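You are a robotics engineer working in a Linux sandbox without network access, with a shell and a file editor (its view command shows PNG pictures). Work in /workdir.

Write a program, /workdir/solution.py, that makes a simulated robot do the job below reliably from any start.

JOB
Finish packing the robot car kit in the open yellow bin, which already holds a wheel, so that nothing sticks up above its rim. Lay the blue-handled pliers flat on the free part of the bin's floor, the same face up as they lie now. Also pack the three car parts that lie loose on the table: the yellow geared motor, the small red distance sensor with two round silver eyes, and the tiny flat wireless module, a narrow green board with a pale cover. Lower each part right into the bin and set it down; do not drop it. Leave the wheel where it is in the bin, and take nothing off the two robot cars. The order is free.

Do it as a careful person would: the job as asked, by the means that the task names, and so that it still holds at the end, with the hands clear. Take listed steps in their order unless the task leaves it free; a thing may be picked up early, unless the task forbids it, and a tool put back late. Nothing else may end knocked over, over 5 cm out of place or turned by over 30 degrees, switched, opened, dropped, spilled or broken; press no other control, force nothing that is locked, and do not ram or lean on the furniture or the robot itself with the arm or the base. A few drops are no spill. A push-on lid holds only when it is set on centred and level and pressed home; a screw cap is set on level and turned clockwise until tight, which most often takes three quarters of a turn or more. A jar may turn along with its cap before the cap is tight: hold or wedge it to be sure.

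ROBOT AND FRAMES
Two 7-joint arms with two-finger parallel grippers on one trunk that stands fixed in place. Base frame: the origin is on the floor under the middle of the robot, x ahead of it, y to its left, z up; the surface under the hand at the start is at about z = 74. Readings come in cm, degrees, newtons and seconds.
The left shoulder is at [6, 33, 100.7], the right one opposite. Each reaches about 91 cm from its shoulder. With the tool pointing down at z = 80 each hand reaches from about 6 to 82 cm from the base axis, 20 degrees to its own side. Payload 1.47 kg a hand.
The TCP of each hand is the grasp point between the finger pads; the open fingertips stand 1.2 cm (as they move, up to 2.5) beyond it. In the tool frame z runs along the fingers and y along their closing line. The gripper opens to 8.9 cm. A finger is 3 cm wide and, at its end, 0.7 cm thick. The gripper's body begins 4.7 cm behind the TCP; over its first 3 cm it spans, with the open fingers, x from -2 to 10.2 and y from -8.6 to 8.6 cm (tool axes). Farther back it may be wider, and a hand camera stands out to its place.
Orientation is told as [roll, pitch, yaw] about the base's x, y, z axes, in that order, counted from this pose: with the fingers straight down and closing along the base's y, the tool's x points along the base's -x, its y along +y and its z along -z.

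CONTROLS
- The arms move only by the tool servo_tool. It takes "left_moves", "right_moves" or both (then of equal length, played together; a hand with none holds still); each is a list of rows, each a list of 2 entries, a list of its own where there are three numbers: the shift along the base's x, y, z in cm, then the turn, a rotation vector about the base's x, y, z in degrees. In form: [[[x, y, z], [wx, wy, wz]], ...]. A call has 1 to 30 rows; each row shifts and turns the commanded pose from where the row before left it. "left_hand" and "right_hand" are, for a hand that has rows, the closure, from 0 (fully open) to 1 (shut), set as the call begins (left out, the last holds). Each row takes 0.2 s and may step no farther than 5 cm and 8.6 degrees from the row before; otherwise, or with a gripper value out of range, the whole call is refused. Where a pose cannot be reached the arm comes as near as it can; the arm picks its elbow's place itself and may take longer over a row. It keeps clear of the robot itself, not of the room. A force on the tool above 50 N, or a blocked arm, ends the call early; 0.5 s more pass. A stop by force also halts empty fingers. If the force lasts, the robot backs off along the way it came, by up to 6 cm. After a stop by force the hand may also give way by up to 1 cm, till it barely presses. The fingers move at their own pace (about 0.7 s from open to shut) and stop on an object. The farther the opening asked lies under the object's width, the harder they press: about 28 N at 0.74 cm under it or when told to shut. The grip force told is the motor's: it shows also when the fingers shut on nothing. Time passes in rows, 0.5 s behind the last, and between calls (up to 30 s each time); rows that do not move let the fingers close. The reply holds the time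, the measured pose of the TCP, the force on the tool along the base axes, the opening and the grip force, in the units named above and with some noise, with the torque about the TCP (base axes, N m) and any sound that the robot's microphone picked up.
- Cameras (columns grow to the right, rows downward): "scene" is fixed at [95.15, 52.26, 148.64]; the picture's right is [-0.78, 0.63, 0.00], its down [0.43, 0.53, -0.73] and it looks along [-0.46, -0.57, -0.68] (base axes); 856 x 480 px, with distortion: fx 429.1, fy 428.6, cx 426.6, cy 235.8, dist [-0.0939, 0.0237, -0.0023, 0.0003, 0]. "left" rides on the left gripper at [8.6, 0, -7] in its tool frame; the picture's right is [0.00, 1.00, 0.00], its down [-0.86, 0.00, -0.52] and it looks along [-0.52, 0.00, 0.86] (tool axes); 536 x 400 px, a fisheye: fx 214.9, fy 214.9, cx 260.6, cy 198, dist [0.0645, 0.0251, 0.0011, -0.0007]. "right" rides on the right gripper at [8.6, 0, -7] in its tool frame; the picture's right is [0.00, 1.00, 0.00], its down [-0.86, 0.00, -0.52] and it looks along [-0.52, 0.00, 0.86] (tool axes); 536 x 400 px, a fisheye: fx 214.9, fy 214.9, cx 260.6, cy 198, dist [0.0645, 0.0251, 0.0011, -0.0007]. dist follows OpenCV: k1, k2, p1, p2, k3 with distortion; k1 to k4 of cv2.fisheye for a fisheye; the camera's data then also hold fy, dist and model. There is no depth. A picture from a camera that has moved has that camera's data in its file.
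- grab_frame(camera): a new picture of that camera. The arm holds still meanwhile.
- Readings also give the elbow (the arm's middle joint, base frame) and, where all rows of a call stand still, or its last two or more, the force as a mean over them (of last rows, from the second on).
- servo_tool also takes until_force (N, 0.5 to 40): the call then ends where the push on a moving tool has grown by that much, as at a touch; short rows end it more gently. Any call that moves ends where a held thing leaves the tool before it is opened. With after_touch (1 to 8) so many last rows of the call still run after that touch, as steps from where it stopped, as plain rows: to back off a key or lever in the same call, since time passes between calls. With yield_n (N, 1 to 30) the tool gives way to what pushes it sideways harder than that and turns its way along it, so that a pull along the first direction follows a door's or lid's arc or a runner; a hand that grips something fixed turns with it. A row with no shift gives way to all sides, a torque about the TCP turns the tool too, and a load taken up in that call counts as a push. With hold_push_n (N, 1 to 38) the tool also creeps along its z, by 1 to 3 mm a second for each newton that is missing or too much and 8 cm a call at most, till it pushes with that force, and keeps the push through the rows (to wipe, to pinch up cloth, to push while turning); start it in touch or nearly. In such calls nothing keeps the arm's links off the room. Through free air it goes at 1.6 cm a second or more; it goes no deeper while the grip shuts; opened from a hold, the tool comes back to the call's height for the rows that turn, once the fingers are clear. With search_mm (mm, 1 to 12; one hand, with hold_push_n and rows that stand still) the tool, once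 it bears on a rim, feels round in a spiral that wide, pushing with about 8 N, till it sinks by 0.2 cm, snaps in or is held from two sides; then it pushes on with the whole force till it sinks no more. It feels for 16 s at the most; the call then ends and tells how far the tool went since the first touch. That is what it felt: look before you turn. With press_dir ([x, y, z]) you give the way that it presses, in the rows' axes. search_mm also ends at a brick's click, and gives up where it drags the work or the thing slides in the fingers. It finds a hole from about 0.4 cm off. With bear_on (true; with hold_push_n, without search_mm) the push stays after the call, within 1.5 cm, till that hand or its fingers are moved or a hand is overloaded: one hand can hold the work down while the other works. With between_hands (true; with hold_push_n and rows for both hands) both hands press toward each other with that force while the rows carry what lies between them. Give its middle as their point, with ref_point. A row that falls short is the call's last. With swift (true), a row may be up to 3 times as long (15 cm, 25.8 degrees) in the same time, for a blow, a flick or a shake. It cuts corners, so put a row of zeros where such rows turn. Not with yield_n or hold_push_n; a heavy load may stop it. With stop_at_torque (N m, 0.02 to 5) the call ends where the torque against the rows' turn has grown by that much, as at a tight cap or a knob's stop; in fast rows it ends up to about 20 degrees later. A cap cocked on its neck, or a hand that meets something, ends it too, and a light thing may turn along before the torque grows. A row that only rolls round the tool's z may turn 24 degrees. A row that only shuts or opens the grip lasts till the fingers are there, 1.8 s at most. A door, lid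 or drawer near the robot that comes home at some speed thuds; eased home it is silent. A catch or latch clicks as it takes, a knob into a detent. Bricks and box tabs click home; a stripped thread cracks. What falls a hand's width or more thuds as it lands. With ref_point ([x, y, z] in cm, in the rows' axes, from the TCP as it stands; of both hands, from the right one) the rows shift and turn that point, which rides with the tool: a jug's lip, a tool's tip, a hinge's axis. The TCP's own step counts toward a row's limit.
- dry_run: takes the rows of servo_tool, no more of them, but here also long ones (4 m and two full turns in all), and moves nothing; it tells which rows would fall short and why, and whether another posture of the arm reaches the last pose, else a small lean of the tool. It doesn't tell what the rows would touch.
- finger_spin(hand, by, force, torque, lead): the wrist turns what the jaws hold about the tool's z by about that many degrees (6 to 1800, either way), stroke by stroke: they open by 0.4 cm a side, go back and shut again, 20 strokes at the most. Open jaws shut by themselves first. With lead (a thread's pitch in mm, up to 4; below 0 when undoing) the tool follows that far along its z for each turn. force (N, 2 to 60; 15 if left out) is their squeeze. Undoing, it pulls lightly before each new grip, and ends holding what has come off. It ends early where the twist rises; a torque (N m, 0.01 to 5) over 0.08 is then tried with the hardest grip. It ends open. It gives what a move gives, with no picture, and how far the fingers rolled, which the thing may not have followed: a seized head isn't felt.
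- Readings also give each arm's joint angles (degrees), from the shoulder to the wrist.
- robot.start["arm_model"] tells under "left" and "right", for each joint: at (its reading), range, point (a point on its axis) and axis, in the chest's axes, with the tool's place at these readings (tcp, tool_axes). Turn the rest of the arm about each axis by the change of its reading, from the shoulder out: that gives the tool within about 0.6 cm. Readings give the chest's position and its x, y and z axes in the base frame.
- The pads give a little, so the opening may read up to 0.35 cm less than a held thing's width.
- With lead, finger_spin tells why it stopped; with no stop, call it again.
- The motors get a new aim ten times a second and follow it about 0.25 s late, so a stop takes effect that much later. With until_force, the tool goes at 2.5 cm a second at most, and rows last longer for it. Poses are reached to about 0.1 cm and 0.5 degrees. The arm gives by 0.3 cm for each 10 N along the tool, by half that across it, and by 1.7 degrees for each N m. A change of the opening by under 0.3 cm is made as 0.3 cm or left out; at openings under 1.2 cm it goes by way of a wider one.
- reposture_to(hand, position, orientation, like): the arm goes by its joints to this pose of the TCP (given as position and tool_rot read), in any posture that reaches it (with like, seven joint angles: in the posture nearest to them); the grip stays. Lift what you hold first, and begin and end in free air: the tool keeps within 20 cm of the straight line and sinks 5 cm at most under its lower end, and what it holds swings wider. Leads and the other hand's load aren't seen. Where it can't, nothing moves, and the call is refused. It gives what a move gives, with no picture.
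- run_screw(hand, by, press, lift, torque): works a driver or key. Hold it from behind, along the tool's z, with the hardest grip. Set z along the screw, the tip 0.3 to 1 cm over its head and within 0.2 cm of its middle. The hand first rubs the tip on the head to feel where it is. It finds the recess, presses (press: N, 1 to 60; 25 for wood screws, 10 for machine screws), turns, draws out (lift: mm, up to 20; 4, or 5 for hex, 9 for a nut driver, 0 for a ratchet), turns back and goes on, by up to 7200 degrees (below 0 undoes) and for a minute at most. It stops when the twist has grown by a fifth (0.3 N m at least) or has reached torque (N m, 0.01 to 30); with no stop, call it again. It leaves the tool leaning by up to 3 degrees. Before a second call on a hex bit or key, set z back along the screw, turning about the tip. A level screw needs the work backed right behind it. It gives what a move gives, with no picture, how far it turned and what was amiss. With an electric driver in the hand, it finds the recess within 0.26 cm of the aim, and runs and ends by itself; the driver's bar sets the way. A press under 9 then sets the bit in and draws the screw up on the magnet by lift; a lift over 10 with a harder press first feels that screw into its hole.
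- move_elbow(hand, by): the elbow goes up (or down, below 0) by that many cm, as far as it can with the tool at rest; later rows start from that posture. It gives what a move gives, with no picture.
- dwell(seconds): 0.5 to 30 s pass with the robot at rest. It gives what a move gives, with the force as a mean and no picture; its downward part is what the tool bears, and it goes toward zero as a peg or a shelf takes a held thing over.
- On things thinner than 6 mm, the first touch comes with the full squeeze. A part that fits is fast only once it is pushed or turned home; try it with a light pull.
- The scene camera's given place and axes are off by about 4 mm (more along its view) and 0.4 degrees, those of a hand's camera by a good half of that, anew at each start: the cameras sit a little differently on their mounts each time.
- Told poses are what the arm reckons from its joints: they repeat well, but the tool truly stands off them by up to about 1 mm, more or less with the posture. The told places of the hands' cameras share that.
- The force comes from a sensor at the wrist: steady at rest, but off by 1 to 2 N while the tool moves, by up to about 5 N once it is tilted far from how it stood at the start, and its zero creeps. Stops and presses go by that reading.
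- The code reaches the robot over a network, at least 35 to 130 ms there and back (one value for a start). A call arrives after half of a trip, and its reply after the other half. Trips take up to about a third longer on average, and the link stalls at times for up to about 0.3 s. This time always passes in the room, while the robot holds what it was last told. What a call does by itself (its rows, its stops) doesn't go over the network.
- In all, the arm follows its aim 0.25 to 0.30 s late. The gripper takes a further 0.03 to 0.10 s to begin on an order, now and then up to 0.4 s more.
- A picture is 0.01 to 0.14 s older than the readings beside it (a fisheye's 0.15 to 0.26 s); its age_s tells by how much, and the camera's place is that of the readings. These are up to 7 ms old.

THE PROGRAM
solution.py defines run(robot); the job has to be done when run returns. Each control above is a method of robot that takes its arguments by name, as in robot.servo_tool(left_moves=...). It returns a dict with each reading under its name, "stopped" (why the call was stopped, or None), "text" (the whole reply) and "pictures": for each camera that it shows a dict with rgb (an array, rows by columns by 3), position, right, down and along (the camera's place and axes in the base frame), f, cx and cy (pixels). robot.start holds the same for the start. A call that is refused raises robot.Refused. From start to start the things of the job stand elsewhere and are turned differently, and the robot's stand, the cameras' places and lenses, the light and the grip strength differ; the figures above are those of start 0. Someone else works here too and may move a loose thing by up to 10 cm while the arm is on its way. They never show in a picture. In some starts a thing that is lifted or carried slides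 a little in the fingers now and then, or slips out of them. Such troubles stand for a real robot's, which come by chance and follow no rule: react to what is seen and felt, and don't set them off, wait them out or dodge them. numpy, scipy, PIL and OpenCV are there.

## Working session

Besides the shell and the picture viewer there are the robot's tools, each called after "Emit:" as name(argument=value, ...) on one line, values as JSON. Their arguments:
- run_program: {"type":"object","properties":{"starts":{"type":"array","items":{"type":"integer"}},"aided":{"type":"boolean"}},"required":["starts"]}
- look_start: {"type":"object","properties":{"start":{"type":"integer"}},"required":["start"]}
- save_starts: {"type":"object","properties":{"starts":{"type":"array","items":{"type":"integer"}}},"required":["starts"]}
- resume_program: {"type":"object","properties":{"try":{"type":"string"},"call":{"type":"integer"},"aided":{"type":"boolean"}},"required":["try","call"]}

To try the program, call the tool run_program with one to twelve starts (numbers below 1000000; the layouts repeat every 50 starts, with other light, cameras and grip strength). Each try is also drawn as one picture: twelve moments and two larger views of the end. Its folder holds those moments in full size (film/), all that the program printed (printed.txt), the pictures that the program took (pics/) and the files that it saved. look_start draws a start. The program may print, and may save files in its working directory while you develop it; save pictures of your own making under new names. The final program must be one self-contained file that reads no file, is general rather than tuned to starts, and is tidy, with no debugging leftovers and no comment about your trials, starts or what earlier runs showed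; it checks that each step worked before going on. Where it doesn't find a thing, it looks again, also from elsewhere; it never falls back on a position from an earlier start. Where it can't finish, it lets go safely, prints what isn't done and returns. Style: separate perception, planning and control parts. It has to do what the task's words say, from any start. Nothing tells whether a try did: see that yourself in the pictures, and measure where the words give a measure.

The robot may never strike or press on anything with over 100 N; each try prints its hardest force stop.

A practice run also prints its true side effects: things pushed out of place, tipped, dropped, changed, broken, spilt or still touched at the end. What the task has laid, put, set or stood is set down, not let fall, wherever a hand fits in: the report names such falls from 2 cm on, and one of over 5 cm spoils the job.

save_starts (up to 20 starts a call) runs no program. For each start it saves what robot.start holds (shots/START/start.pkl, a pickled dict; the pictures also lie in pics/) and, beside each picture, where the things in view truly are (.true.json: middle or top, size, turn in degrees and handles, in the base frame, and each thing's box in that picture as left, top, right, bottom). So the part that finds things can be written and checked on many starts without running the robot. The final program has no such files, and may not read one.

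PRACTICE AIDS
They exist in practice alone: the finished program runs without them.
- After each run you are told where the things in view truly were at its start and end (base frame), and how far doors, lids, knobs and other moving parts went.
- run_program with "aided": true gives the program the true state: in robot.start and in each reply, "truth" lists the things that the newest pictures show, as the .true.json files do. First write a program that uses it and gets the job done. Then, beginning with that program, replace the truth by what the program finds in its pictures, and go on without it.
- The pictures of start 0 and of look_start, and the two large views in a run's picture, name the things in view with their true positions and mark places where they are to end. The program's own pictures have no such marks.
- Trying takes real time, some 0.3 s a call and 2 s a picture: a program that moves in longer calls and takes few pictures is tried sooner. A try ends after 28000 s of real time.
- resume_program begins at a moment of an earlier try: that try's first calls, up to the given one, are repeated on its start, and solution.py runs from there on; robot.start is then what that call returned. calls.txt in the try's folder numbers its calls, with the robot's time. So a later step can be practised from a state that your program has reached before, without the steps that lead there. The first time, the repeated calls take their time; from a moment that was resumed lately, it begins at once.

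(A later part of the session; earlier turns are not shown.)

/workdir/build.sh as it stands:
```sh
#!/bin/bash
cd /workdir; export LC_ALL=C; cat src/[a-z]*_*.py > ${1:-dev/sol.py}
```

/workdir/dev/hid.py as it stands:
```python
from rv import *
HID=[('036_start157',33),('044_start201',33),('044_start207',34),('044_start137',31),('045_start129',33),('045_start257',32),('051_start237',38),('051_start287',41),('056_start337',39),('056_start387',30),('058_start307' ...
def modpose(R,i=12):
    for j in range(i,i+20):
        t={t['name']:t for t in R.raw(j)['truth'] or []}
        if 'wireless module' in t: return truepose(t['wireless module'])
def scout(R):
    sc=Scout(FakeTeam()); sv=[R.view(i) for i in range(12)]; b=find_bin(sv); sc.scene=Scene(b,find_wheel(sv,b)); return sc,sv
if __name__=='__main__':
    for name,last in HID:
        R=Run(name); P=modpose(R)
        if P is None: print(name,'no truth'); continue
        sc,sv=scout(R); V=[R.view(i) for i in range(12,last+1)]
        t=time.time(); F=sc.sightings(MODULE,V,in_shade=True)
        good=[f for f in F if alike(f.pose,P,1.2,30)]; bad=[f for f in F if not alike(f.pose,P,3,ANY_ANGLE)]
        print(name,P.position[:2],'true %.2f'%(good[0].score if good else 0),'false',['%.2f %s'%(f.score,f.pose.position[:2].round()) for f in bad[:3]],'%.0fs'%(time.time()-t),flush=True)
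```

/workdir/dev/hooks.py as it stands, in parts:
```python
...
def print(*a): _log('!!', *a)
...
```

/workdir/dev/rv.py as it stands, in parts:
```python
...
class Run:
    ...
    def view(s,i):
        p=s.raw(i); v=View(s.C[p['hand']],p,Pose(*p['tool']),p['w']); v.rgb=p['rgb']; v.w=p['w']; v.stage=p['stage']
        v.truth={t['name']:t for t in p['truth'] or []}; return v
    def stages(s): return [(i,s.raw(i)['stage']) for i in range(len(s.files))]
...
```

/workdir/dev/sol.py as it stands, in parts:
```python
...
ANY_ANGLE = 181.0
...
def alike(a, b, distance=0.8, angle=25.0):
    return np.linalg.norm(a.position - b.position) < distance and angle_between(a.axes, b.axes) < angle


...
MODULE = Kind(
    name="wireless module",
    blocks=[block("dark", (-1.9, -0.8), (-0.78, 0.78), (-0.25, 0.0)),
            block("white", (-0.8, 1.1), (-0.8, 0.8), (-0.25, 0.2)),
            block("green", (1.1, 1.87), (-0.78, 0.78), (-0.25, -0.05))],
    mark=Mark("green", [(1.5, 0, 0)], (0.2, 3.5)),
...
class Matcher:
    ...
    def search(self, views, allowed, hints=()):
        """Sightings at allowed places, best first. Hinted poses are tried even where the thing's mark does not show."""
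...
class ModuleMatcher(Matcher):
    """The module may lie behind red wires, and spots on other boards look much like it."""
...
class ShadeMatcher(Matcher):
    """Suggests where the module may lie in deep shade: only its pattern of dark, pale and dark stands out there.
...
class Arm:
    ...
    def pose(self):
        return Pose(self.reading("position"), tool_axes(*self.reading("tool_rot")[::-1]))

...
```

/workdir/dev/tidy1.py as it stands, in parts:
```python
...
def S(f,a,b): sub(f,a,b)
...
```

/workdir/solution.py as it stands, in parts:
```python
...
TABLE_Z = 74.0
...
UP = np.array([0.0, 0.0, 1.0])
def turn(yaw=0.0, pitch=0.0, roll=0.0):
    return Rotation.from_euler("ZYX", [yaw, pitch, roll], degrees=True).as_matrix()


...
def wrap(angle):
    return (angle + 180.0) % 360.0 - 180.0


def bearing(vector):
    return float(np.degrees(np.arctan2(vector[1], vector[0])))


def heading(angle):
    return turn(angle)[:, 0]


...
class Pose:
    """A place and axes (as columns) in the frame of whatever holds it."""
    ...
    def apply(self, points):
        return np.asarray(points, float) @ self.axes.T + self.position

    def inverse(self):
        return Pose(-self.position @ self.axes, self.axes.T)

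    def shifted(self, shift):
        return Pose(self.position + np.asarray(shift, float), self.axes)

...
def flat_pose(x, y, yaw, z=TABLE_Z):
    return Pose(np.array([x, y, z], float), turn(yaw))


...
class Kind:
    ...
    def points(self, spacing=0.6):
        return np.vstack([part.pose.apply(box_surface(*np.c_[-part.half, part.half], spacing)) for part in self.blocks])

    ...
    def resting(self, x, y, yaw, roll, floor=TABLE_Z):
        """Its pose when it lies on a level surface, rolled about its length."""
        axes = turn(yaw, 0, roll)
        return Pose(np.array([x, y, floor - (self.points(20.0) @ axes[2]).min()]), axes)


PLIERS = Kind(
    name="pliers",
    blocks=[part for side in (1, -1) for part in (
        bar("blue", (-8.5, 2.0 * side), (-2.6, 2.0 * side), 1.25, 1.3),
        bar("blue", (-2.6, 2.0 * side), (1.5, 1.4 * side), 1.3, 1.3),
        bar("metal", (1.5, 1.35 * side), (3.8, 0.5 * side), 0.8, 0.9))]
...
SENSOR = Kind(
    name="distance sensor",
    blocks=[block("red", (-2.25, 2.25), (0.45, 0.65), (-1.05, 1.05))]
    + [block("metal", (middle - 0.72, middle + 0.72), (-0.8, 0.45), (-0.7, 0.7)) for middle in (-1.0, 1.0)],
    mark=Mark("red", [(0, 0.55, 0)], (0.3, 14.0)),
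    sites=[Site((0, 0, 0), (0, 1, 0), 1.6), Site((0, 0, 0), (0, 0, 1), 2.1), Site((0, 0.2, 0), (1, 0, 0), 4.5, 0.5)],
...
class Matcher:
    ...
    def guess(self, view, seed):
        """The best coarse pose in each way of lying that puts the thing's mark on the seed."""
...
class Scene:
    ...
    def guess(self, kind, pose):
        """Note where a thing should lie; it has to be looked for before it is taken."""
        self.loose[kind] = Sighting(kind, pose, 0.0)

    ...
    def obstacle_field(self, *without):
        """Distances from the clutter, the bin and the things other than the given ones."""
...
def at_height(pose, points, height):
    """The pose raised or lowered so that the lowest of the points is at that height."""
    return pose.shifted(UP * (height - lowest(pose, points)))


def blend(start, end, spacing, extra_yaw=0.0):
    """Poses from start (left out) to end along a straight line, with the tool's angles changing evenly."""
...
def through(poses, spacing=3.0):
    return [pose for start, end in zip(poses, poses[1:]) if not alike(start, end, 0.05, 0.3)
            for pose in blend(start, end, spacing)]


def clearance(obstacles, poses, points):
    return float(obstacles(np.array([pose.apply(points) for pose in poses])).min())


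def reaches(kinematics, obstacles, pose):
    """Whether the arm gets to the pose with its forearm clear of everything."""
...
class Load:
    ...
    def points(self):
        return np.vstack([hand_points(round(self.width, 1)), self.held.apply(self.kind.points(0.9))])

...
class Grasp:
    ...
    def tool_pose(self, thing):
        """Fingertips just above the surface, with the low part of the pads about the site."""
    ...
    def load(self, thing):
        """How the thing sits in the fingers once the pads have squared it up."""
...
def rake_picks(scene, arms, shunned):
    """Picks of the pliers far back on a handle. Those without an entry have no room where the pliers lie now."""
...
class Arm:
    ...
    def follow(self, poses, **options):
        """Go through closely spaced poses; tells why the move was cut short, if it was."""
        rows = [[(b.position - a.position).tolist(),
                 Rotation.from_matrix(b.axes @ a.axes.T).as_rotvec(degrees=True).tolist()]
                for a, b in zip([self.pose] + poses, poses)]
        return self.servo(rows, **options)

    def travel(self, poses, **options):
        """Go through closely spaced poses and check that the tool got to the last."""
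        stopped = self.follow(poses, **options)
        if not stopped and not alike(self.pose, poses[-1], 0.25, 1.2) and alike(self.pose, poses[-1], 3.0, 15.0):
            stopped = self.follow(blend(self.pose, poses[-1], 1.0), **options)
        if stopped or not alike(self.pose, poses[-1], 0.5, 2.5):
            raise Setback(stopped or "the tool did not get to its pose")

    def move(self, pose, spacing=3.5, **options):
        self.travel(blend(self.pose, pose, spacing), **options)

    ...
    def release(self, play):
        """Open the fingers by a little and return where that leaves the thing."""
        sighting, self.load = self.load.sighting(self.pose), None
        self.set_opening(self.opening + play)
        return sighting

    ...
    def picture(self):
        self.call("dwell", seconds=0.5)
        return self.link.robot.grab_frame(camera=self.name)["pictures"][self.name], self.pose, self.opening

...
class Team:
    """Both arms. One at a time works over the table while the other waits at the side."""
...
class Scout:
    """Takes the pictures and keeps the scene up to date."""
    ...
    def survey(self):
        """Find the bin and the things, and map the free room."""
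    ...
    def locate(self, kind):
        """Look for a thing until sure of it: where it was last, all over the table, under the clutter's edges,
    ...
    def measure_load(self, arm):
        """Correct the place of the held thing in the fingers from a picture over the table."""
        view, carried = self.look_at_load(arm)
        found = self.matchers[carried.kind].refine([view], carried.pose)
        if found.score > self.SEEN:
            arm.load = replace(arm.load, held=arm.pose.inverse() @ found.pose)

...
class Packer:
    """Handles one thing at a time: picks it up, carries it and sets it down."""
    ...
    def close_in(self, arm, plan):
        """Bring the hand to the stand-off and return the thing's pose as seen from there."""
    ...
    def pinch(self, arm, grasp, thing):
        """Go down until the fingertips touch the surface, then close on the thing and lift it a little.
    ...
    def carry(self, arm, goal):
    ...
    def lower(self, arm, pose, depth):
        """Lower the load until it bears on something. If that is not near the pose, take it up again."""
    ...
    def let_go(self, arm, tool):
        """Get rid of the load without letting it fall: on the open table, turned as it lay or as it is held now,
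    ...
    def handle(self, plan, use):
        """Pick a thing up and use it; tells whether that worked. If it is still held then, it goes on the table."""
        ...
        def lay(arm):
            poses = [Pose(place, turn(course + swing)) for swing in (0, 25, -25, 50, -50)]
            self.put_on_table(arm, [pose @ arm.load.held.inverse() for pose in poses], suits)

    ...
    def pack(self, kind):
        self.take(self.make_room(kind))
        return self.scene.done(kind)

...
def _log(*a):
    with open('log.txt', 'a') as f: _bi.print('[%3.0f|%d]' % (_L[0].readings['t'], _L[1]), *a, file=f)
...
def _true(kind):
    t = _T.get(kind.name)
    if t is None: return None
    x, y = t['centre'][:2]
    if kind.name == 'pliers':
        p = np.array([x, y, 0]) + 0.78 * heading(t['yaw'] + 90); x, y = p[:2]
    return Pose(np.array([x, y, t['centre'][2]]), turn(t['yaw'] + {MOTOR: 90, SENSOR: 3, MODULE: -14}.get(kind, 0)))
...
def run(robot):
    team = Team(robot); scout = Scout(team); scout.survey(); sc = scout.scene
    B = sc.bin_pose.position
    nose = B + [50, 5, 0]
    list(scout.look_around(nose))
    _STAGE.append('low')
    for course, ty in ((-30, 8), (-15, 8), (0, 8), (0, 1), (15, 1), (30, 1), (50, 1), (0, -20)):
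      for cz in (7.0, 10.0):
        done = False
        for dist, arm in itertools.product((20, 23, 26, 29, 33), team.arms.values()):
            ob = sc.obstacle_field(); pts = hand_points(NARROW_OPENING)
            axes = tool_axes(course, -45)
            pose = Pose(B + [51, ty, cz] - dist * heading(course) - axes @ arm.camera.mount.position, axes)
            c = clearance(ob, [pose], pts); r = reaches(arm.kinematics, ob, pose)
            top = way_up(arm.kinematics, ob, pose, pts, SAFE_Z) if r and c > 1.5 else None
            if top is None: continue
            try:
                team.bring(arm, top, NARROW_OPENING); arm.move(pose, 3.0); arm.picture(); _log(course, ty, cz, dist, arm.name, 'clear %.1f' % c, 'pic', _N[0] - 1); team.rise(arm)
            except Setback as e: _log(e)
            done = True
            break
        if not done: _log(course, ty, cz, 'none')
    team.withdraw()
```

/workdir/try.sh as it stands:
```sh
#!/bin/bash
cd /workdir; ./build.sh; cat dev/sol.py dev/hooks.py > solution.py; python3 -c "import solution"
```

View /workdir/pics/a.png

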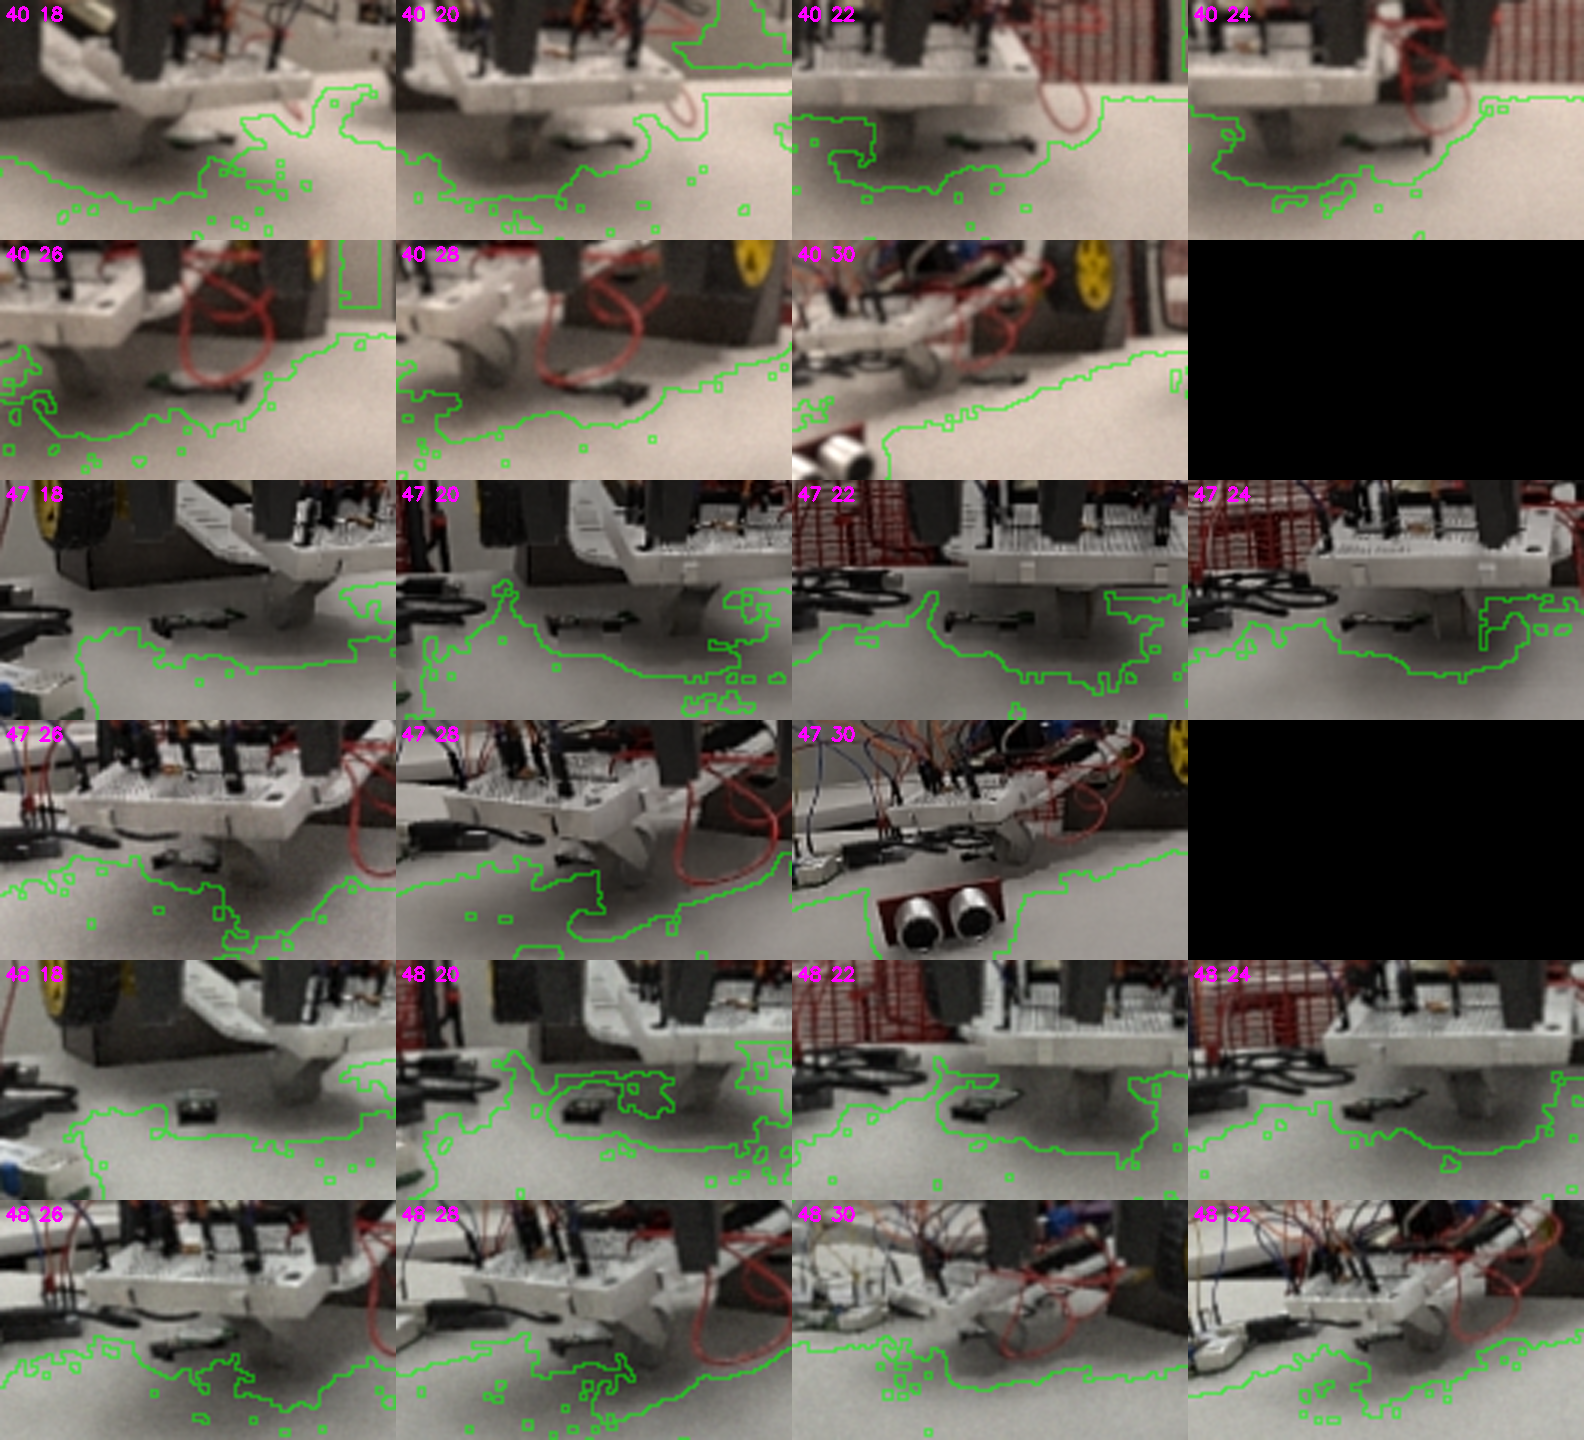

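```bash
cd /workdir/dev; ls x_*; cat x_pull*.py 2>/dev/null | head -70; cat ../runs/040_*/log.txt | cut -c1-160 | tail -32 | head -60
```

```text
x_low.py
x_pull.py
x_rake.py
x_sag.py
x_slide.py

def run(robot):
    team = Team(robot); scout = Scout(team); scout.survey(); P = Packer(team, scout); sc = scout.scene
    picks = [p for p in rake_picks(sc, P.chains, []) if p.entry and p.hand == 'left' and p.grasp.tilt == 30]
    pick = [p for p in picks if p.grasp.load(sc.loose[PLIERS].pose).held.axes[0, 0] > 0][0]
    arm = team.arms['left']
    P.pinch(arm, pick.grasp, P.close_in(arm, pick))
    kind = MODULE
    m = sc.loose.pop(kind).pose
    def go(course, pitch, start, end, down):
        def tool(place, z):
            axes = turn(course, pitch, 10.0 * arm.load.site.free_side[1])
            pl = at_height(Pose(place - 8.6 * axes[:, 0], axes), PLIERS.points(20.0), TABLE_Z + z)
            return pl @ arm.load.held.inverse()
        P.carry(arm, tool(start, 3)); scout.measure_load(arm)
        arm.move(tool(start, 1.5))
        arm.follow(blend(arm.pose, tool(start, -down), 0.15), until_force=4.0)
        z = arm.pose.position[2] - tool(start, 0).position[2]
        arm.travel(through([arm.pose, tool(end, z + 0.12)], 0.4), until_force=6.0)
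        arm.move(arm.pose.shifted(UP * 3)); arm.picture()
        t = _true(kind); return kind.resting(*t.position[:2], bearing(t.axes[:, 0]), 0)
    for pitch, course, sidestep, way in ((14, -20, 0, 0), (14, 15, 0, 0), (10, -20, 0, 0), (18, 0, 0.4, 0), (14, 10, 0, 20), (14, -10, 0, -20), (14, 0, -0.4, 0)):
        goal = np.array([78.0, 20.0, 74.25]); c = float(np.clip(bearing(goal - m.position), -30, 30))
        if goal[0] - m.position[0] > 2: m = go(c, 10, m.position - 2.8 * heading(c), m.position + (goal[0] - m.position[0] - 1.5) * heading(c), 0.5)
        along = heading(course)
        pts = m.apply(MODULE.points(0.2)); side = np.abs((pts - m.position) @ heading(course + 90)) < 0.6
        far = ((pts[side] - m.position) @ along).max()
        start = m.position + along * (far + 0.4 + 0.3 / np.tan(np.radians(pitch))) + sidestep * heading(course + 90)
        t = go(course, pitch, start, start - 6.5 * heading(course + way), 0.5); d = t.position - m.position
        _log('!! PULL pitch', pitch, 'off', sidestep, 'way', way, 'rel %.0f' % (wrap(2 * (course - bearing(m.axes[:, 0]))) / 2), 'moved along %.1f across %.1f turn %.0f' % (-d @ heading(course + way), d @ heading(course + way + 90), wrap(bearing(t.axes[:, 0]) - bearing(m.axes[:, 0]))), t.position)
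        m = t
    sc.guess(kind, m)
    P.let_go(arm, pick.grasp.tool_pose(flat_pose(60, 5, 0, 74.8)))
[220|169] carry w 1.35 q [ 42.  27. -22. 114.  28.  23.  -2.] elbow z 125
[221|171]   held #49 w 1.35 err [-0.07  1.86  0.49] -27 tilt 6/14
[221|171] measure_load err [-0.07  1.93  0.49] -27 tilt 6/14
[226|175]   held #50 w 1.35 err [-0.1   1.91  0.51] -27 tilt 6/14
[230|178]   held #51 w 1.35 err [-0.08  1.99  0.48] -27 tilt 6/14
[232|181]   held #52 w 1.35 err [-0.06  2.    0.48] -27 tilt 6/14
[232|181] !! DRAG dist pitch 12 off 0.0 way 0 rel -70 stop False z -0.53 moved along 0.0 across 0.0 turn 0 [74.7  8.9 74.9] tilt 17 74.9
[235|182] carry w 1.35 q [ 20.  32. -10.  94.  24.  49. -34.] elbow z 123
[236|184]   held #53 w 1.35 err [0.95 1.66 0.59] -27 tilt 13/21
[236|184] measure_load err [0.85 1.69 0.59] -27 tilt 13/21
[241|188]   held #54 w 1.35 err [0.91 1.69 0.63] -27 tilt 13/21
[246|191]   held #55 w 1.35 err [0.89 1.7  0.6 ] -27 tilt 13/22
[248|194]   held #56 w 1.35 err [0.84 1.66 0.64] -27 tilt 13/22
[248|194] !! DRAG dist pitch 20 off 0.0 way 180 rel 80 stop False z -0.46 moved along 0.0 across 0.0 turn 0 [74.7  8.9 74.9] tilt 17 74.9
[250|195] carry w 1.35 q [ 20.  33. -10.  94.  24.  49. -34.] elbow z 123
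[251|197]   held #57 w 1.35 err [0.87 1.71 0.6 ] -27 tilt 13/22
[251|197] measure_load err [0.84 1.74 0.6 ] -27 tilt 13/22
[256|201]   held #58 w 1.35 err [0.83 1.74 0.61] -27 tilt 13/22
[261|204]   held #59 w 1.35 err [0.86 1.71 0.65] -27 tilt 13/22
[263|207]   held #60 w 1.35 err [0.87 1.75 0.72] -27 tilt 13/21
[263|207] !! DRAG dist pitch 20 off 0.0 way 0 rel 80 stop False z -0.67 moved along 0.0 across 0.0 turn 0 [74.7  8.9 74.9] tilt 17 74.9
[268|208] carry w 1.35 q [ 65.  38. -41. 104.  25.  30.  42.] elbow z 121
[269|210]   held #61 w 1.35 err [-1.23  1.54  0.59] -27 tilt 6/14
[269|210] measure_load err [-1.09  1.58  0.59] -28 tilt 6/14
[274|214]   held #62 w 1.35 err [-1.08  1.62  0.62] -27 tilt 6/14
[279|217]   held #63 w 1.35 err [-1.1   1.66  0.67] -27 tilt 6/14
[281|220]   held #64 w 1.35 err [-1.09  1.57  0.69] -27 tilt 6/14
[281|220] !! DRAG dist pitch 12 off 0.0 way 180 rel -40 stop False z -0.51 moved along 0.0 across 0.0 turn 0 [74.7  8.9 74.9] tilt 17 74.9
[284|221] carry w 1.35 q [ 42.  31. -11. 119.  28.  -2.   3.] elbow z 123
[291|224] lower True early 0.38 at [20.85 -5.27  3.12] [-180.   30.   12.] F [-0.7 -0.4 -2.3] w 1.35
[294|226] put_on_table 
[294|226] let_go 
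```

```bash
cd /workdir/dev; cat > t_y5.py <<'E'
from hid import *
for name in ('063_start40','063_start47','063_start48'):
    R=Run(name); P=modpose(R); sc,sv=scout(R); M=ModuleMatcher(MODULE); S=ShadeMatcher(); B=sc.scene.bin_pose.position
    L=[R.view(i) for i,s in R.stages() if s=='low']
    for tag,V in (('z7',[v for v in L if v.pose.position[2]<82.5]),('z10',[v for v in L if v.pose.position[2]>82.5]),('z10 few',[v for v in L if v.pose.position[2]>82.5][1::2])):
        t=time.time(); F=S.search(V,lambda p:True)
        print(name,tag,len(V),(P.position-B)[:2],['%s%.2f %s'%('*'*alike(f.pose,P,1.5,ANY_ANGLE),f.score,(f.pose.position-B)[:2].round()) for f in F[:7]],'%.0fs'%(time.time()-t))
E
python3 t_y5.py
```

```text
Traceback (most recent call last):
  File "/workdir/dev/t_y5.py", line 7, in <module>
    print(name,tag,len(V),(P.position-B)[:2],['%s%.2f %s'%('*'*alike(f.pose,P,1.5,ANY_ANGLE),f.score,(f.pose.position-B)[:2].round()) for f in F[:7]],'%.0fs'%(time.time()-t))
                                                           ~~~^~~~~~~~~~~~~~~~~~~~~~~~~~~~~~
TypeError: can't multiply sequence by non-int of type 'numpy.bool'
```

```bash
cd /workdir/dev; sed -i "s/'\*'\*alike(f.pose,P,1.5,ANY_ANGLE)/'*'*int(alike(f.pose,P,1.5,ANY_ANGLE))/" t_y5.py; python3 t_y5.py; ls -d ../runs/04[0-3]_* ../runs/03[89]_*; grep -h "PULL\|survey" ../runs/041_*/log.txt ../runs/038_*/log.txt | cut -c1-170
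```

```text
063_start40 z7 7 [50.45  1.1 ] ['0.69 [42. 20.]', '0.67 [ 50. -15.]', '0.64 [35. 20.]', '0.64 [43. 19.]', '0.63 [39. 21.]', '0.63 [41. 22.]', '0.60 [34. 22.]'] 1s
063_start40 z10 7 [50.45  1.1 ] ['0.74 [52. -0.]', '0.73 [52. -1.]', '0.70 [45. 17.]', '0.67 [51.  3.]', '0.67 [ 51. -15.]', '0.67 [39. 21.]', '0.67 [ 51. -15.]'] 1s
063_start40 z10 few 3 [50.45  1.1 ] ['0.72 [51. -1.]', '0.71 [45. 17.]', '0.65 [39. 21.]', '0.62 [ 51. -15.]', '0.62 [ 51. -15.]', '0.59 [50.  5.]', '0.53 [ 53. -20.]'] 1s
063_start47 z7 7 [51.28  8.59] ['0.69 [36. -2.]', '0.68 [36. -2.]', '0.67 [28.  3.]', '0.67 [28.  3.]', '0.65 [43. 30.]', '0.63 [ 50. -15.]', '0.63 [34. 22.]'] 2s
063_start47 z10 7 [51.28  8.59] ['0.75 [52. 10.]', '0.70 [45. 17.]', '0.68 [ 51. -15.]', '0.68 [ 51. -15.]', '0.65 [35. 21.]', '0.65 [36. -2.]', '0.64 [36. -2.]'] 1s
063_start47 z10 few 3 [51.28  8.59] ['0.70 [45. 17.]', '0.65 [36. -1.]', '0.64 [ 51. -16.]', '0.64 [ 51. -16.]', '0.57 [54. 15.]', '0.56 [36.  0.]', '0.55 [62.  1.]'] 1s
063_start48 z7 7 [50.66  9.3 ] ['0.68 [37. 20.]', '0.67 [ 49. -17.]', '0.66 [39. 22.]', '0.63 [43. 20.]', '0.62 [34. 22.]', '0.61 [41. 22.]', '0.52 [45. 28.]'] 1s
063_start48 z10 8 [50.66  9.3 ] ['*0.79 [51. 10.]', '0.73 [50. 11.]', '0.71 [45. 17.]', '0.68 [35. 21.]', '0.68 [35. 21.]', '0.67 [ 51. -16.]', '0.67 [ 51. -15.]'] 1s
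063_start48 z10 few 4 [50.66  9.3 ] ['*0.71 [51. 10.]', '*0.69 [51.  9.]', '0.68 [45. 17.]', '0.64 [ 51. -15.]', '0.64 [ 51. -15.]', '0.54 [ 52. -17.]', '0.51 [46. 36.]'] 1s
../runs/038_start89
../runs/039_start89
../runs/040_start89
../runs/041_start89
../runs/042_start89
../runs/043_start89
[ 41|38] survey [41.01 10.07] -0.0 true [41.0, 10.0] 0.0 wheel [3.5 5.5] wire 0.67 [72.35 24.74] | plie 0.88 [61.06  4.76] | gear 0.73 [ 50.3  -17.78] | dist 0.88 [74.84 
[ 94|60] !! PULL pitch 14 off 0 way 0 rel -35 moved along 7.6 across -0.3 turn 6 [64.7  24.4  74.25]
[ 42|38] survey [41.01 10.07] 0.1 true [41.0, 10.0] 0.0 wheel [3.5 5.5] wire 0.68 [72.34 24.75] | plie 0.88 [61.03  4.84] | gear 0.74 [ 50.28 -17.75] | dist 0.89 [74.86  
[ 99|64] !! PULL pitch 10 rel 0 stop False z -0.22 moved along -5.1 across -0.1 turn 3 [68.2  21.7  74.25]
[115|78] !! PULL pitch 16 rel 0 stop False z -0.33 moved along -5.3 across -0.1 turn 1 [64.1  18.4  74.25]
[131|92] !! PULL pitch 24 rel 0 stop False z -0.23 moved along -4.9 across -0.0 turn 7 [60.3  15.3  74.25]
[153|108] !! PULL pitch 32 rel 0 stop False z -0.21 moved along -5.1 across -0.1 turn -1 [56.8  11.6  74.25]
```

```bash
cd /workdir; cat > dev/x_pull2.py <<'E'

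def run(robot):
    team = Team(robot); scout = Scout(team); scout.survey(); P = Packer(team, scout); sc = scout.scene
    picks = [p for p in rake_picks(sc, P.chains, []) if p.entry and p.hand == 'left' and p.grasp.tilt == 30]
    pick = [p for p in picks if p.grasp.load(sc.loose[PLIERS].pose).held.axes[0, 0] > 0][0]
    arm = team.arms['left']
    P.pinch(arm, pick.grasp, P.close_in(arm, pick))
    kind = MODULE
    m = sc.loose.pop(kind).pose
    def pl(course, pitch, place, z):
        axes = turn(course, pitch, 10.0 * arm.load.site.free_side[1])
        return at_height(Pose(place - 8.6 * axes[:, 0], axes), PLIERS.points(20.0), TABLE_Z + z)
    def truth():
        arm.move(arm.pose.shifted(UP * 3)); arm.picture()
        t = _true(kind); return kind.resting(*t.position[:2], bearing(t.axes[:, 0]), 0)
    def push(course, start, end):
        tool = lambda place, z: pl(course, 10, place, z) @ arm.load.held.inverse()
        P.carry(arm, tool(start, 3)); scout.measure_load(arm)
        arm.move(tool(start, 1.5))
        arm.follow(blend(arm.pose, tool(start, -0.6), 0.15), until_force=4.0)
        z = arm.pose.position[2] - tool(start, 0).position[2]
        arm.travel(through([arm.pose, tool(end, z + 0.12)], 0.4), until_force=6.0)
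        return truth()
    def pull(course, pitch, tip, back):
        along = heading(course)
        P.carry(arm, (pl(course, pitch, tip - back * along, 3) @ arm.load.held.inverse())); scout.measure_load(arm)
        T = lambda p: p @ arm.load.held.inverse()
        dipped = pl(course, pitch, tip, 0)
        axes = turn(course, pitch - 5, 10.0 * arm.load.site.free_side[1]); pivot = np.array([-0.5, 0, 0])
        raised = Pose(dipped.apply(pivot) - axes @ pivot, axes)
        start = T(dipped.shifted(-back * along))
        arm.move(start.shifted(UP * 1.5))
        arm.follow(blend(arm.pose, start.shifted(-0.6 * UP), 0.15), until_force=4.0)
        z = arm.pose.position[2] + 0.12 - start.position[2]
        way = [T(p).shifted(UP * z) for p in (raised.shifted(-back * along), raised, dipped, dipped.shifted(-7.5 * along))]
        stop = arm.follow(through([arm.pose] + way, 0.35), until_force=6.0)
        return truth(), z, bool(stop)
    for pitch, behind, rel in ((9, 2.3, 0), (9, 1.5, 0), (7, 2.0, 0), (7, 3.0, 0), (9, 2.3, 25), (7, 2.0, -25), (9, 1.5, 90), (9, 2.3, 90), (7, 2.0, 90), (7, 3.0, 90), (5, 2.0, 90)):
        yaw = wrap(2 * bearing(m.axes[:, 0])) / 2
        goal = np.array([78.0, 20.0, 74.25]); c = float(np.clip(bearing(goal - m.position), -30, 30))
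        if goal[0] - m.position[0] > 2: m = push(c, m.position - 2.8 * heading(c), m.position + (goal[0] - m.position[0] - 1.5) * heading(c))
        yaw = wrap(2 * bearing(m.axes[:, 0])) / 2
        course = float(np.clip(wrap(2 * (yaw + rel)) / 2, -25, 35)); along = heading(course)
        pts = m.apply(MODULE.points(0.2)); side = np.abs((pts - m.position) @ heading(course + 90)) < 0.6
        far = ((pts[side] - m.position) @ along).max()
        t, z, stop = pull(course, pitch, m.position + along * (far + behind), 2 * far + behind + 2); d = t.position - m.position
        _log('!! PULL pitch', pitch, 'behind', behind, 'rel %.0f' % (wrap(2 * (course - yaw)) / 2), 'z %.2f' % z, stop, 'moved along %.1f across %.1f turn %.0f' % (-d @ along, d @ heading(course + 90), wrap(bearing(t.axes[:, 0]) - bearing(m.axes[:, 0]))), t.position, 'w %.2f' % arm.opening)
        m = t
    sc.guess(kind, m)
    P.let_go(arm, pick.grasp.tool_pose(flat_pose(60, 5, 0, 74.8)))
E
./try.sh; cat dev/x_pull2.py >> solution.py; python3 -c "import solution"
```

```text
(no output)
```

Emit:
run_program(starts=[89], aided=true)

```text
start 89: the program crashed; ended at 74 s after 50 calls; force stops 0; side effects: pliers/arm is still touched; picture: runs/064_start89/film.png
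truly, at the start (base frame, cm): pliers middle [60.1, 4.7, 74.8], turned -88.0 degrees; parts bin top [41.0, 10.0, 74.4], turned 0.0 degrees; wireless module middle [72.2, 24.7, 74.3], turned 51.0 degrees; parts bin middle [41.0, 10.0, 80.2], turned 0.0 degrees; geared motor middle [50.1, -18.0, 75.1], turned -25.0 degrees; distance sensor middle [74.7, 8.9, 74.9], turned -113.0 degrees; spare wheel middle [44.4, 15.5, 75.6], turned -90.0 degrees; empty tape core middle [58.5, -15.5, 74.9], turned -90.0 degrees
truly, at the end (base frame, cm): pliers middle [60.1, 4.7, 80.1], turned -88.0 degrees; wireless module middle [72.2, 24.7, 74.3], turned 51.0 degrees; parts bin middle [41.0, 10.0, 80.2], turned 0.0 degrees; geared motor middle [50.1, -18.0, 75.1], turned -25.0 degrees; distance sensor middle [74.7, 8.9, 74.9], turned -113.0 degrees; insulating tape middle [64.0, -9.0, 74.9], turned -90.0 degrees; marker pen middle [58.0, 26.0, 74.9], turned -70.0 degrees; empty tape core middle [58.5, -15.5, 74.9], turned -90.0 degrees; jumper wire middle [87.9, 12.3, 82.7]; jumper wire middle [88.9, 10.6, 80.9]; caster fork middle [89.1, 15.3, 76.9], turned to -0.3 degrees (shut 0.0, open 360.0); propped car motor driver middle [90.7, 13.5, 81.9], turned -85.0 degrees; jumper wire middle [91.1, 9.5, 80.1]; jumper wire middle [87.3, -6.3, 81.5]; jumper wire middle [91.1, 10.9, 84.3]; jumper wire middle [88.0, -5.3, 81.4]
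truly, parts that move: kitchen scale tare button slides from 0 (shut) to 2 (open) mm: -0 at the start, -0 to -0 on the way, -0 at the end; tester plunger slides from 0 (shut) to 8 (open) mm: -0 at the start, -0 to -0 on the way, -0 at the end; test wheel turns from 0 (shut) to 360 (open) degrees: -0 at the start, -0 to -0 on the way, -0 at the end; voltage dial turns from 0 (shut) to 270 (open) degrees: 0 at the start, 0 to 0 on the way, 0 at the end; supply switch turns from -12 (shut) to 12 (open) degrees: -12 at the start, -12 to -12 on the way, -12 at the end; caster fork turns from 0 (shut) to 360 (open) degrees: -0.3 at the start, -0.3 to -0.3 on the way, -0.3 at the end; caster wheel turns from 0 (shut) to 360 (open) degrees: 2.8 at the start, 2.8 to 2.8 on the way, 2.8 at the end
Traceback (most recent call last):
  File "solution.py", line 2569, in run
    if goal[0] - m.position[0] > 2: m = push(c, m.position - 2.8 * heading(c), m.position + (goal[0] - m.position[0] - 1.5) * heading(c))
                                        ~~~~^^^^^^^^^^^^^^^^^^^^^^^^^^^^^^^^^^^^^^^^^^^^^^^^^^^^^^^^^^^^^^^^^^^^^^^^^^^^^^^^^^^^^^^^^^^^^
  File "solution.py", line 2546, in push
    P.carry(arm, tool(start, 3)); scout.measure_load(arm)
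    ~~~~~~~^^^^^^^^^^^^^^^^^^^^^
  File "solution.py", line 2438, in g
    try: r = f(self, *a, **k)
             ~^^^^^^^^^^^^^^^
  File "solution.py", line 2195, in carry
    raise Setback("there is no clear way to carry it")
<run_path>.Setback: there is no clear way to carry it
```

```bash
cd /workdir; grep "!!\|measure_load" runs/064_start89/log.txt | cut -c1-170
```

```text
[ 74|50] !! no way up in carry 0.00
[ 74|50] !! no way up in carry 0.00
[ 74|50] !! no way up in carry 0.00
[ 74|50] !! no way up in carry 0.00
[ 74|50] !! no way up in carry 0.00
[ 74|50] !! no way up in carry 0.00
[ 74|50] !! no way up in carry 0.00
[ 74|50] !! no way up in carry 0.00
[ 74|50] !! no way up in carry 0.00
[ 74|50] !! no way up in carry 0.00
[ 74|50] !! no way up in carry 0.00
[ 74|50] !! no way up in carry 0.00
[ 74|50] !! no way up in carry 0.00
[ 74|50] !! no way up in carry 0.00
[ 74|50] !! no way up in carry 0.00
[ 74|50] !! no way up in carry 0.00
[ 74|50] !! no way up in carry 0.00
```

```bash
cd /workdir; python3 - <<'E'
s=open('dev/x_pull2.py').read()
s=s.replace("""    picks = [""","""    P.pack(SENSOR)
    plan = P.plan(MODULE); a = team.arms[plan.hand]
    P.pinch(a, plan.grasp, P.close_in(a, plan))
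    pose = flat_pose(79, 16, bearing((a.pose @ a.load.held).axes[:, 0]) + 50, 74.25) @ a.load.held.inverse()
    P.carry(a, pose.shifted(UP * 4)); P.lower(a, pose, 1.2); s = a.release(2.0); sc.guess(MODULE, s.pose); a.move(a.pose.shifted(UP * 8))
    picks = [""",1).replace("goal = np.array([78.0, 20.0, 74.25])","goal = np.array([79.0, 16.0, 74.25])")
s=s.replace("((9, 2.3, 0), (9, 1.5, 0), (7, 2.0, 0), (7, 3.0, 0), (9, 2.3, 25), (7, 2.0, -25), (9, 1.5, 90), (9, 2.3, 90), (7, 2.0, 90), (7, 3.0, 90), (5, 2.0, 90))","((9, 2.3, 90), (9, 1.5, 90), (7, 2.0, 90), (7, 3.0, 90), (5, 2.0, 90), (9, 2.3, 0), (9, 1.5, 0), (7, 2.0, 0), (7, 3.0, 0), (9, 2.3, 25), (7, 2.0, -25))").replace("-25, 35))","-15, 25))")
open('dev/x_pull2.py','w').write(s)
E
./try.sh; cat dev/x_pull2.py >> solution.py; python3 -c "import solution"
```

```text
(no output)
```

Emit:
run_program(starts=[89], aided=true)

```text
start 89: the program crashed; ended at 164 s after 78 calls; force stops 0; side effects: a radio is still touched; picture: runs/065_start89/film.png
truly, at the start (base frame, cm): pliers middle [60.1, 4.7, 74.8], turned -88.0 degrees; parts bin top [41.0, 10.0, 74.4], turned 0.0 degrees; wireless module middle [72.2, 24.7, 74.3], turned 51.0 degrees; parts bin middle [41.0, 10.0, 80.2], turned 0.0 degrees; geared motor middle [50.1, -18.0, 75.1], turned -25.0 degrees; distance sensor middle [74.7, 8.9, 74.9], turned -113.0 degrees; spare wheel middle [44.4, 15.5, 75.6], turned -90.0 degrees; empty tape core middle [58.5, -15.5, 74.9], turned -90.0 degrees
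truly, at the end (base frame, cm): pliers middle [60.1, 4.7, 74.8], turned -88.0 degrees; wireless module middle [76.0, 16.7, 82.6], turned 100.0 degrees; parts bin middle [41.0, 10.0, 80.2], turned 0.0 degrees; geared motor middle [50.1, -18.0, 75.1], turned -25.0 degrees; jumper wire middle [87.9, 12.3, 82.7]; jumper wire middle [88.9, 10.6, 80.9]; jumper wire middle [90.9, 15.6, 83.6]; propped car motor driver middle [90.7, 13.5, 81.9], turned -85.0 degrees; caster fork middle [89.1, 15.3, 76.9], turned to -0.3 degrees (shut 0.0, open 360.0); jumper wire middle [91.1, 10.9, 84.3]; battery middle [91.9, 15.3, 80.1], turned -92.0 degrees; battery middle [92.0, 16.8, 80.1], turned -92.0 degrees; battery middle [91.9, 13.9, 80.1], turned -92.0 degrees; battery middle [91.8, 12.4, 80.1], turned -92.0 degrees; jumper wire middle [92.3, 19.2, 80.1]; jumper wire middle [91.1, 9.5, 80.1]
truly, parts that move: kitchen scale tare button slides from 0 (shut) to 2 (open) mm: -0 at the start, -0 to -0 on the way, -0 at the end; tester plunger slides from 0 (shut) to 8 (open) mm: -0 at the start, -0 to -0 on the way, -0 at the end; test wheel turns from 0 (shut) to 360 (open) degrees: -0 at the start, -0 to -0 on the way, -0 at the end; voltage dial turns from 0 (shut) to 270 (open) degrees: 0 at the start, 0 to 0 on the way, 0 at the end; supply switch turns from -12 (shut) to 12 (open) degrees: -12 at the start, -12 to -12 on the way, -12 at the end; caster fork turns from 0 (shut) to 360 (open) degrees: -0.3 at the start, -0.3 to -0.3 on the way, -0.3 at the end; caster wheel turns from 0 (shut) to 360 (open) degrees: 2.8 at the start, 2.8 to 2.8 on the way, 2.8 at the end; drive wheel turns from 0 (shut) to 360 (open) degrees: -0 at the start, -0 to -0 on the way, -0 at the end
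Traceback (most recent call last):
  File "solution.py", line 2536, in run
    P.carry(a, pose.shifted(UP * 4)); P.lower(a, pose, 1.2); s = a.release(2.0); sc.guess(MODULE, s.pose); a.move(a.pose.shifted(UP * 8))
    ~~~~~~~^^^^^^^^^^^^^^^^^^^^^^^^^
  File "solution.py", line 2438, in g
    try: r = f(self, *a, **k)
             ~^^^^^^^^^^^^^^^
  File "solution.py", line 2200, in carry
    arm.move(goal, 3.0)
    ~~~~~~~~^^^^^^^^^^^
  File "solution.py", line 1796, in move
    self.travel(blend(self.pose, pose, spacing), **options)
    ~~~~~~~~~~~^^^^^^^^^^^^^^^^^^^^^^^^^^^^^^^^^^^^^^^^^^^^
  File "solution.py", line 1793, in travel
    raise Setback(stopped or "the tool did not get to its pose")
<run_path>.Setback: the tool did not get to its pose
```

```bash
cd /workdir; grep "!!\|measure_load" runs/065_start89/log.txt | cut -c1-170 | uniq
```

```text
(no output)
```

```bash
cd /workdir; tail -5 runs/065_start89/log.txt | cut -c1-200; python3 - <<'E'
s=open('dev/x_pull2.py').read()
s=s.replace("""    pose = flat_pose(79, 16, bearing((a.pose @ a.load.held).axes[:, 0]) + 50, 74.25) @ a.load.held.inverse()
""","""    ob = sc.obstacle_field()
    pose = max((flat_pose(76, 16, y, 74.25) @ a.load.held.inverse() for y in (90, -90)), key=lambda p: reaches(a.kinematics, ob, p.shifted([3, 0, 6])) + 0.01 * clearance(ob, [p], a.points))
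""")
open('dev/x_pull2.py','w').write(s)
E
./try.sh; cat dev/x_pull2.py >> solution.py; python3 -c "import solution"
```

```text
[122|64] confirm #14 True err [0.21 0.03 0.  ] -2 tilt 17/17 at [ 3.73 -4.16  1.3 ] bin [41.01 10.02] -0.4 true [41.0, 10.0] 0.0
[122|64] plan wirele left site [0.  0.  1.6] flip -1 skew 0 tilt 0 lean 0 play 1.0 strain 0.00 cost 1.45 lvl 0.4 -> [ 2.   -7.75] [ 60.   0. -20.]
[141|69] close_in #15 0.65 err [ 0.03 -0.03 -0.05] -2 tilt 0/0
[154|75] pinch w 1.59 held [-0.05  0.    2.4 ]
[164|78]   setback the tool did not get to its pose in carry
```

Emit:
run_program(starts=[89], aided=true)

```text
start 89: the program crashed; ended at 157 s after 76 calls; force stops 0; side effects: none; picture: runs/066_start89/film.png
truly, at the start (base frame, cm): pliers middle [60.1, 4.7, 74.8], turned -88.0 degrees; parts bin top [41.0, 10.0, 74.4], turned 0.0 degrees; wireless module middle [72.2, 24.7, 74.3], turned 51.0 degrees; parts bin middle [41.0, 10.0, 80.2], turned 0.0 degrees; geared motor middle [50.1, -18.0, 75.1], turned -25.0 degrees; distance sensor middle [74.7, 8.9, 74.9], turned -113.0 degrees; spare wheel middle [44.4, 15.5, 75.6], turned -90.0 degrees; empty tape core middle [58.5, -15.5, 74.9], turned -90.0 degrees
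truly, at the end (base frame, cm): pliers middle [60.1, 4.7, 74.8], turned -88.0 degrees; wireless module middle [77.2, 16.5, 74.3], turned 20.0 degrees; parts bin middle [41.0, 10.0, 80.2], turned 0.0 degrees; geared motor middle [50.1, -18.0, 75.1], turned -25.0 degrees; computer power plug middle [80.1, 31.2, 74.4], turned -54.0 degrees; marker pen middle [58.0, 26.0, 74.9], turned -70.0 degrees; jumper wire middle [87.1, 32.6, 81.0]; single-board computer middle [85.1, 30.7, 75.0], turned -54.0 degrees; jumper wire middle [89.1, 29.8, 80.0]; jumper wire middle [84.6, 36.1, 77.4]; jumper wire middle [85.2, 37.3, 78.1]; jumper wire middle [88.6, 34.5, 80.2]; jumper wire middle [87.9, 12.3, 82.7]; caster fork middle [89.1, 15.3, 76.9], turned to -0.3 degrees (shut 0.0, open 360.0); jumper wire middle [90.9, 15.6, 83.6]; jumper wire middle [92.3, 19.2, 80.1]
truly, parts that move: kitchen scale tare button slides from 0 (shut) to 2 (open) mm: -0 at the start, -0 to -0 on the way, -0 at the end; caster fork turns from 0 (shut) to 360 (open) degrees: -0.3 at the start, -0.3 to -0.3 on the way, -0.3 at the end; tester plunger slides from 0 (shut) to 8 (open) mm: -0 at the start, -0 to -0 on the way, -0 at the end; test wheel turns from 0 (shut) to 360 (open) degrees: -0 at the start, -0 to -0 on the way, -0 at the end; voltage dial turns from 0 (shut) to 270 (open) degrees: 0 at the start, 0 to 0 on the way, 0 at the end; supply switch turns from -12 (shut) to 12 (open) degrees: -12 at the start, -12 to -12 on the way, -12 at the end; caster wheel turns from 0 (shut) to 360 (open) degrees: 2.8 at the start, 2.8 to 2.8 on the way, 2.8 at the end; drive wheel turns from 0 (shut) to 360 (open) degrees: -0 at the start, -0 to -0 on the way, -0 at the end
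Traceback (most recent call last):
  File "solution.py", line 2534, in run
    P.pinch(a, plan.grasp, P.close_in(a, plan))
    ~~~~~~~^^^^^^^^^^^^^^^^^^^^^^^^^^^^^^^^^^^^
  File "solution.py", line 2438, in g
    try: r = f(self, *a, **k)
             ~^^^^^^^^^^^^^^^
  File "solution.py", line 2174, in pinch
    raise Setback(f"the fingers closed to {arm.opening:.1f} cm")
<run_path>.Setback: the fingers closed to 0.0 cm
```

```bash
cd /workdir; grep "!!\|measure_load\|setback" runs/066_start89/log.txt | cut -c1-170 | uniq
```

```text
[153|74]   setback the fingers closed to 0.0 cm in pinch
```

```bash
cd /workdir; python3 - <<'E'
s=open('dev/x_pull2.py').read()
a=s.index("    plan = P.plan(MODULE)"); b=s.index("    picks = [")
s=s[:a]+"""    def lay(a):
        ob = sc.obstacle_field()
        pose = max((flat_pose(76, 16, y, 74.25) @ a.load.held.inverse() for y in (90, -90)), key=lambda p: reaches(a.kinematics, ob, p.shifted([3, 0, 6])) + 0.01 * clearance(ob, [p], a.points))
        P.carry(a, pose.shifted(UP * 4)); P.lower(a, pose, 1.2); s = a.release(2.0); sc.guess(MODULE, s.pose); a.move(a.pose.shifted(UP * 8))
    for _ in range(3):
        if P.handle(P.plan(MODULE), lay): break
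    for _ in range(3):
      try:
        scout.locate(PLIERS)
"""+s[b:]
a=s.index("    picks = ["); b=s.index("    kind = MODULE")
s=s[:a]+''.join('    '+l+'\n' for l in s[a:b].splitlines())+"        break\n      except Setback: pass\n"+s[b:]
open('dev/x_pull2.py','w').write(s)
E
./try.sh; cat dev/x_pull2.py >> solution.py; python3 -c "import solution"
```

```text
(no output)
```

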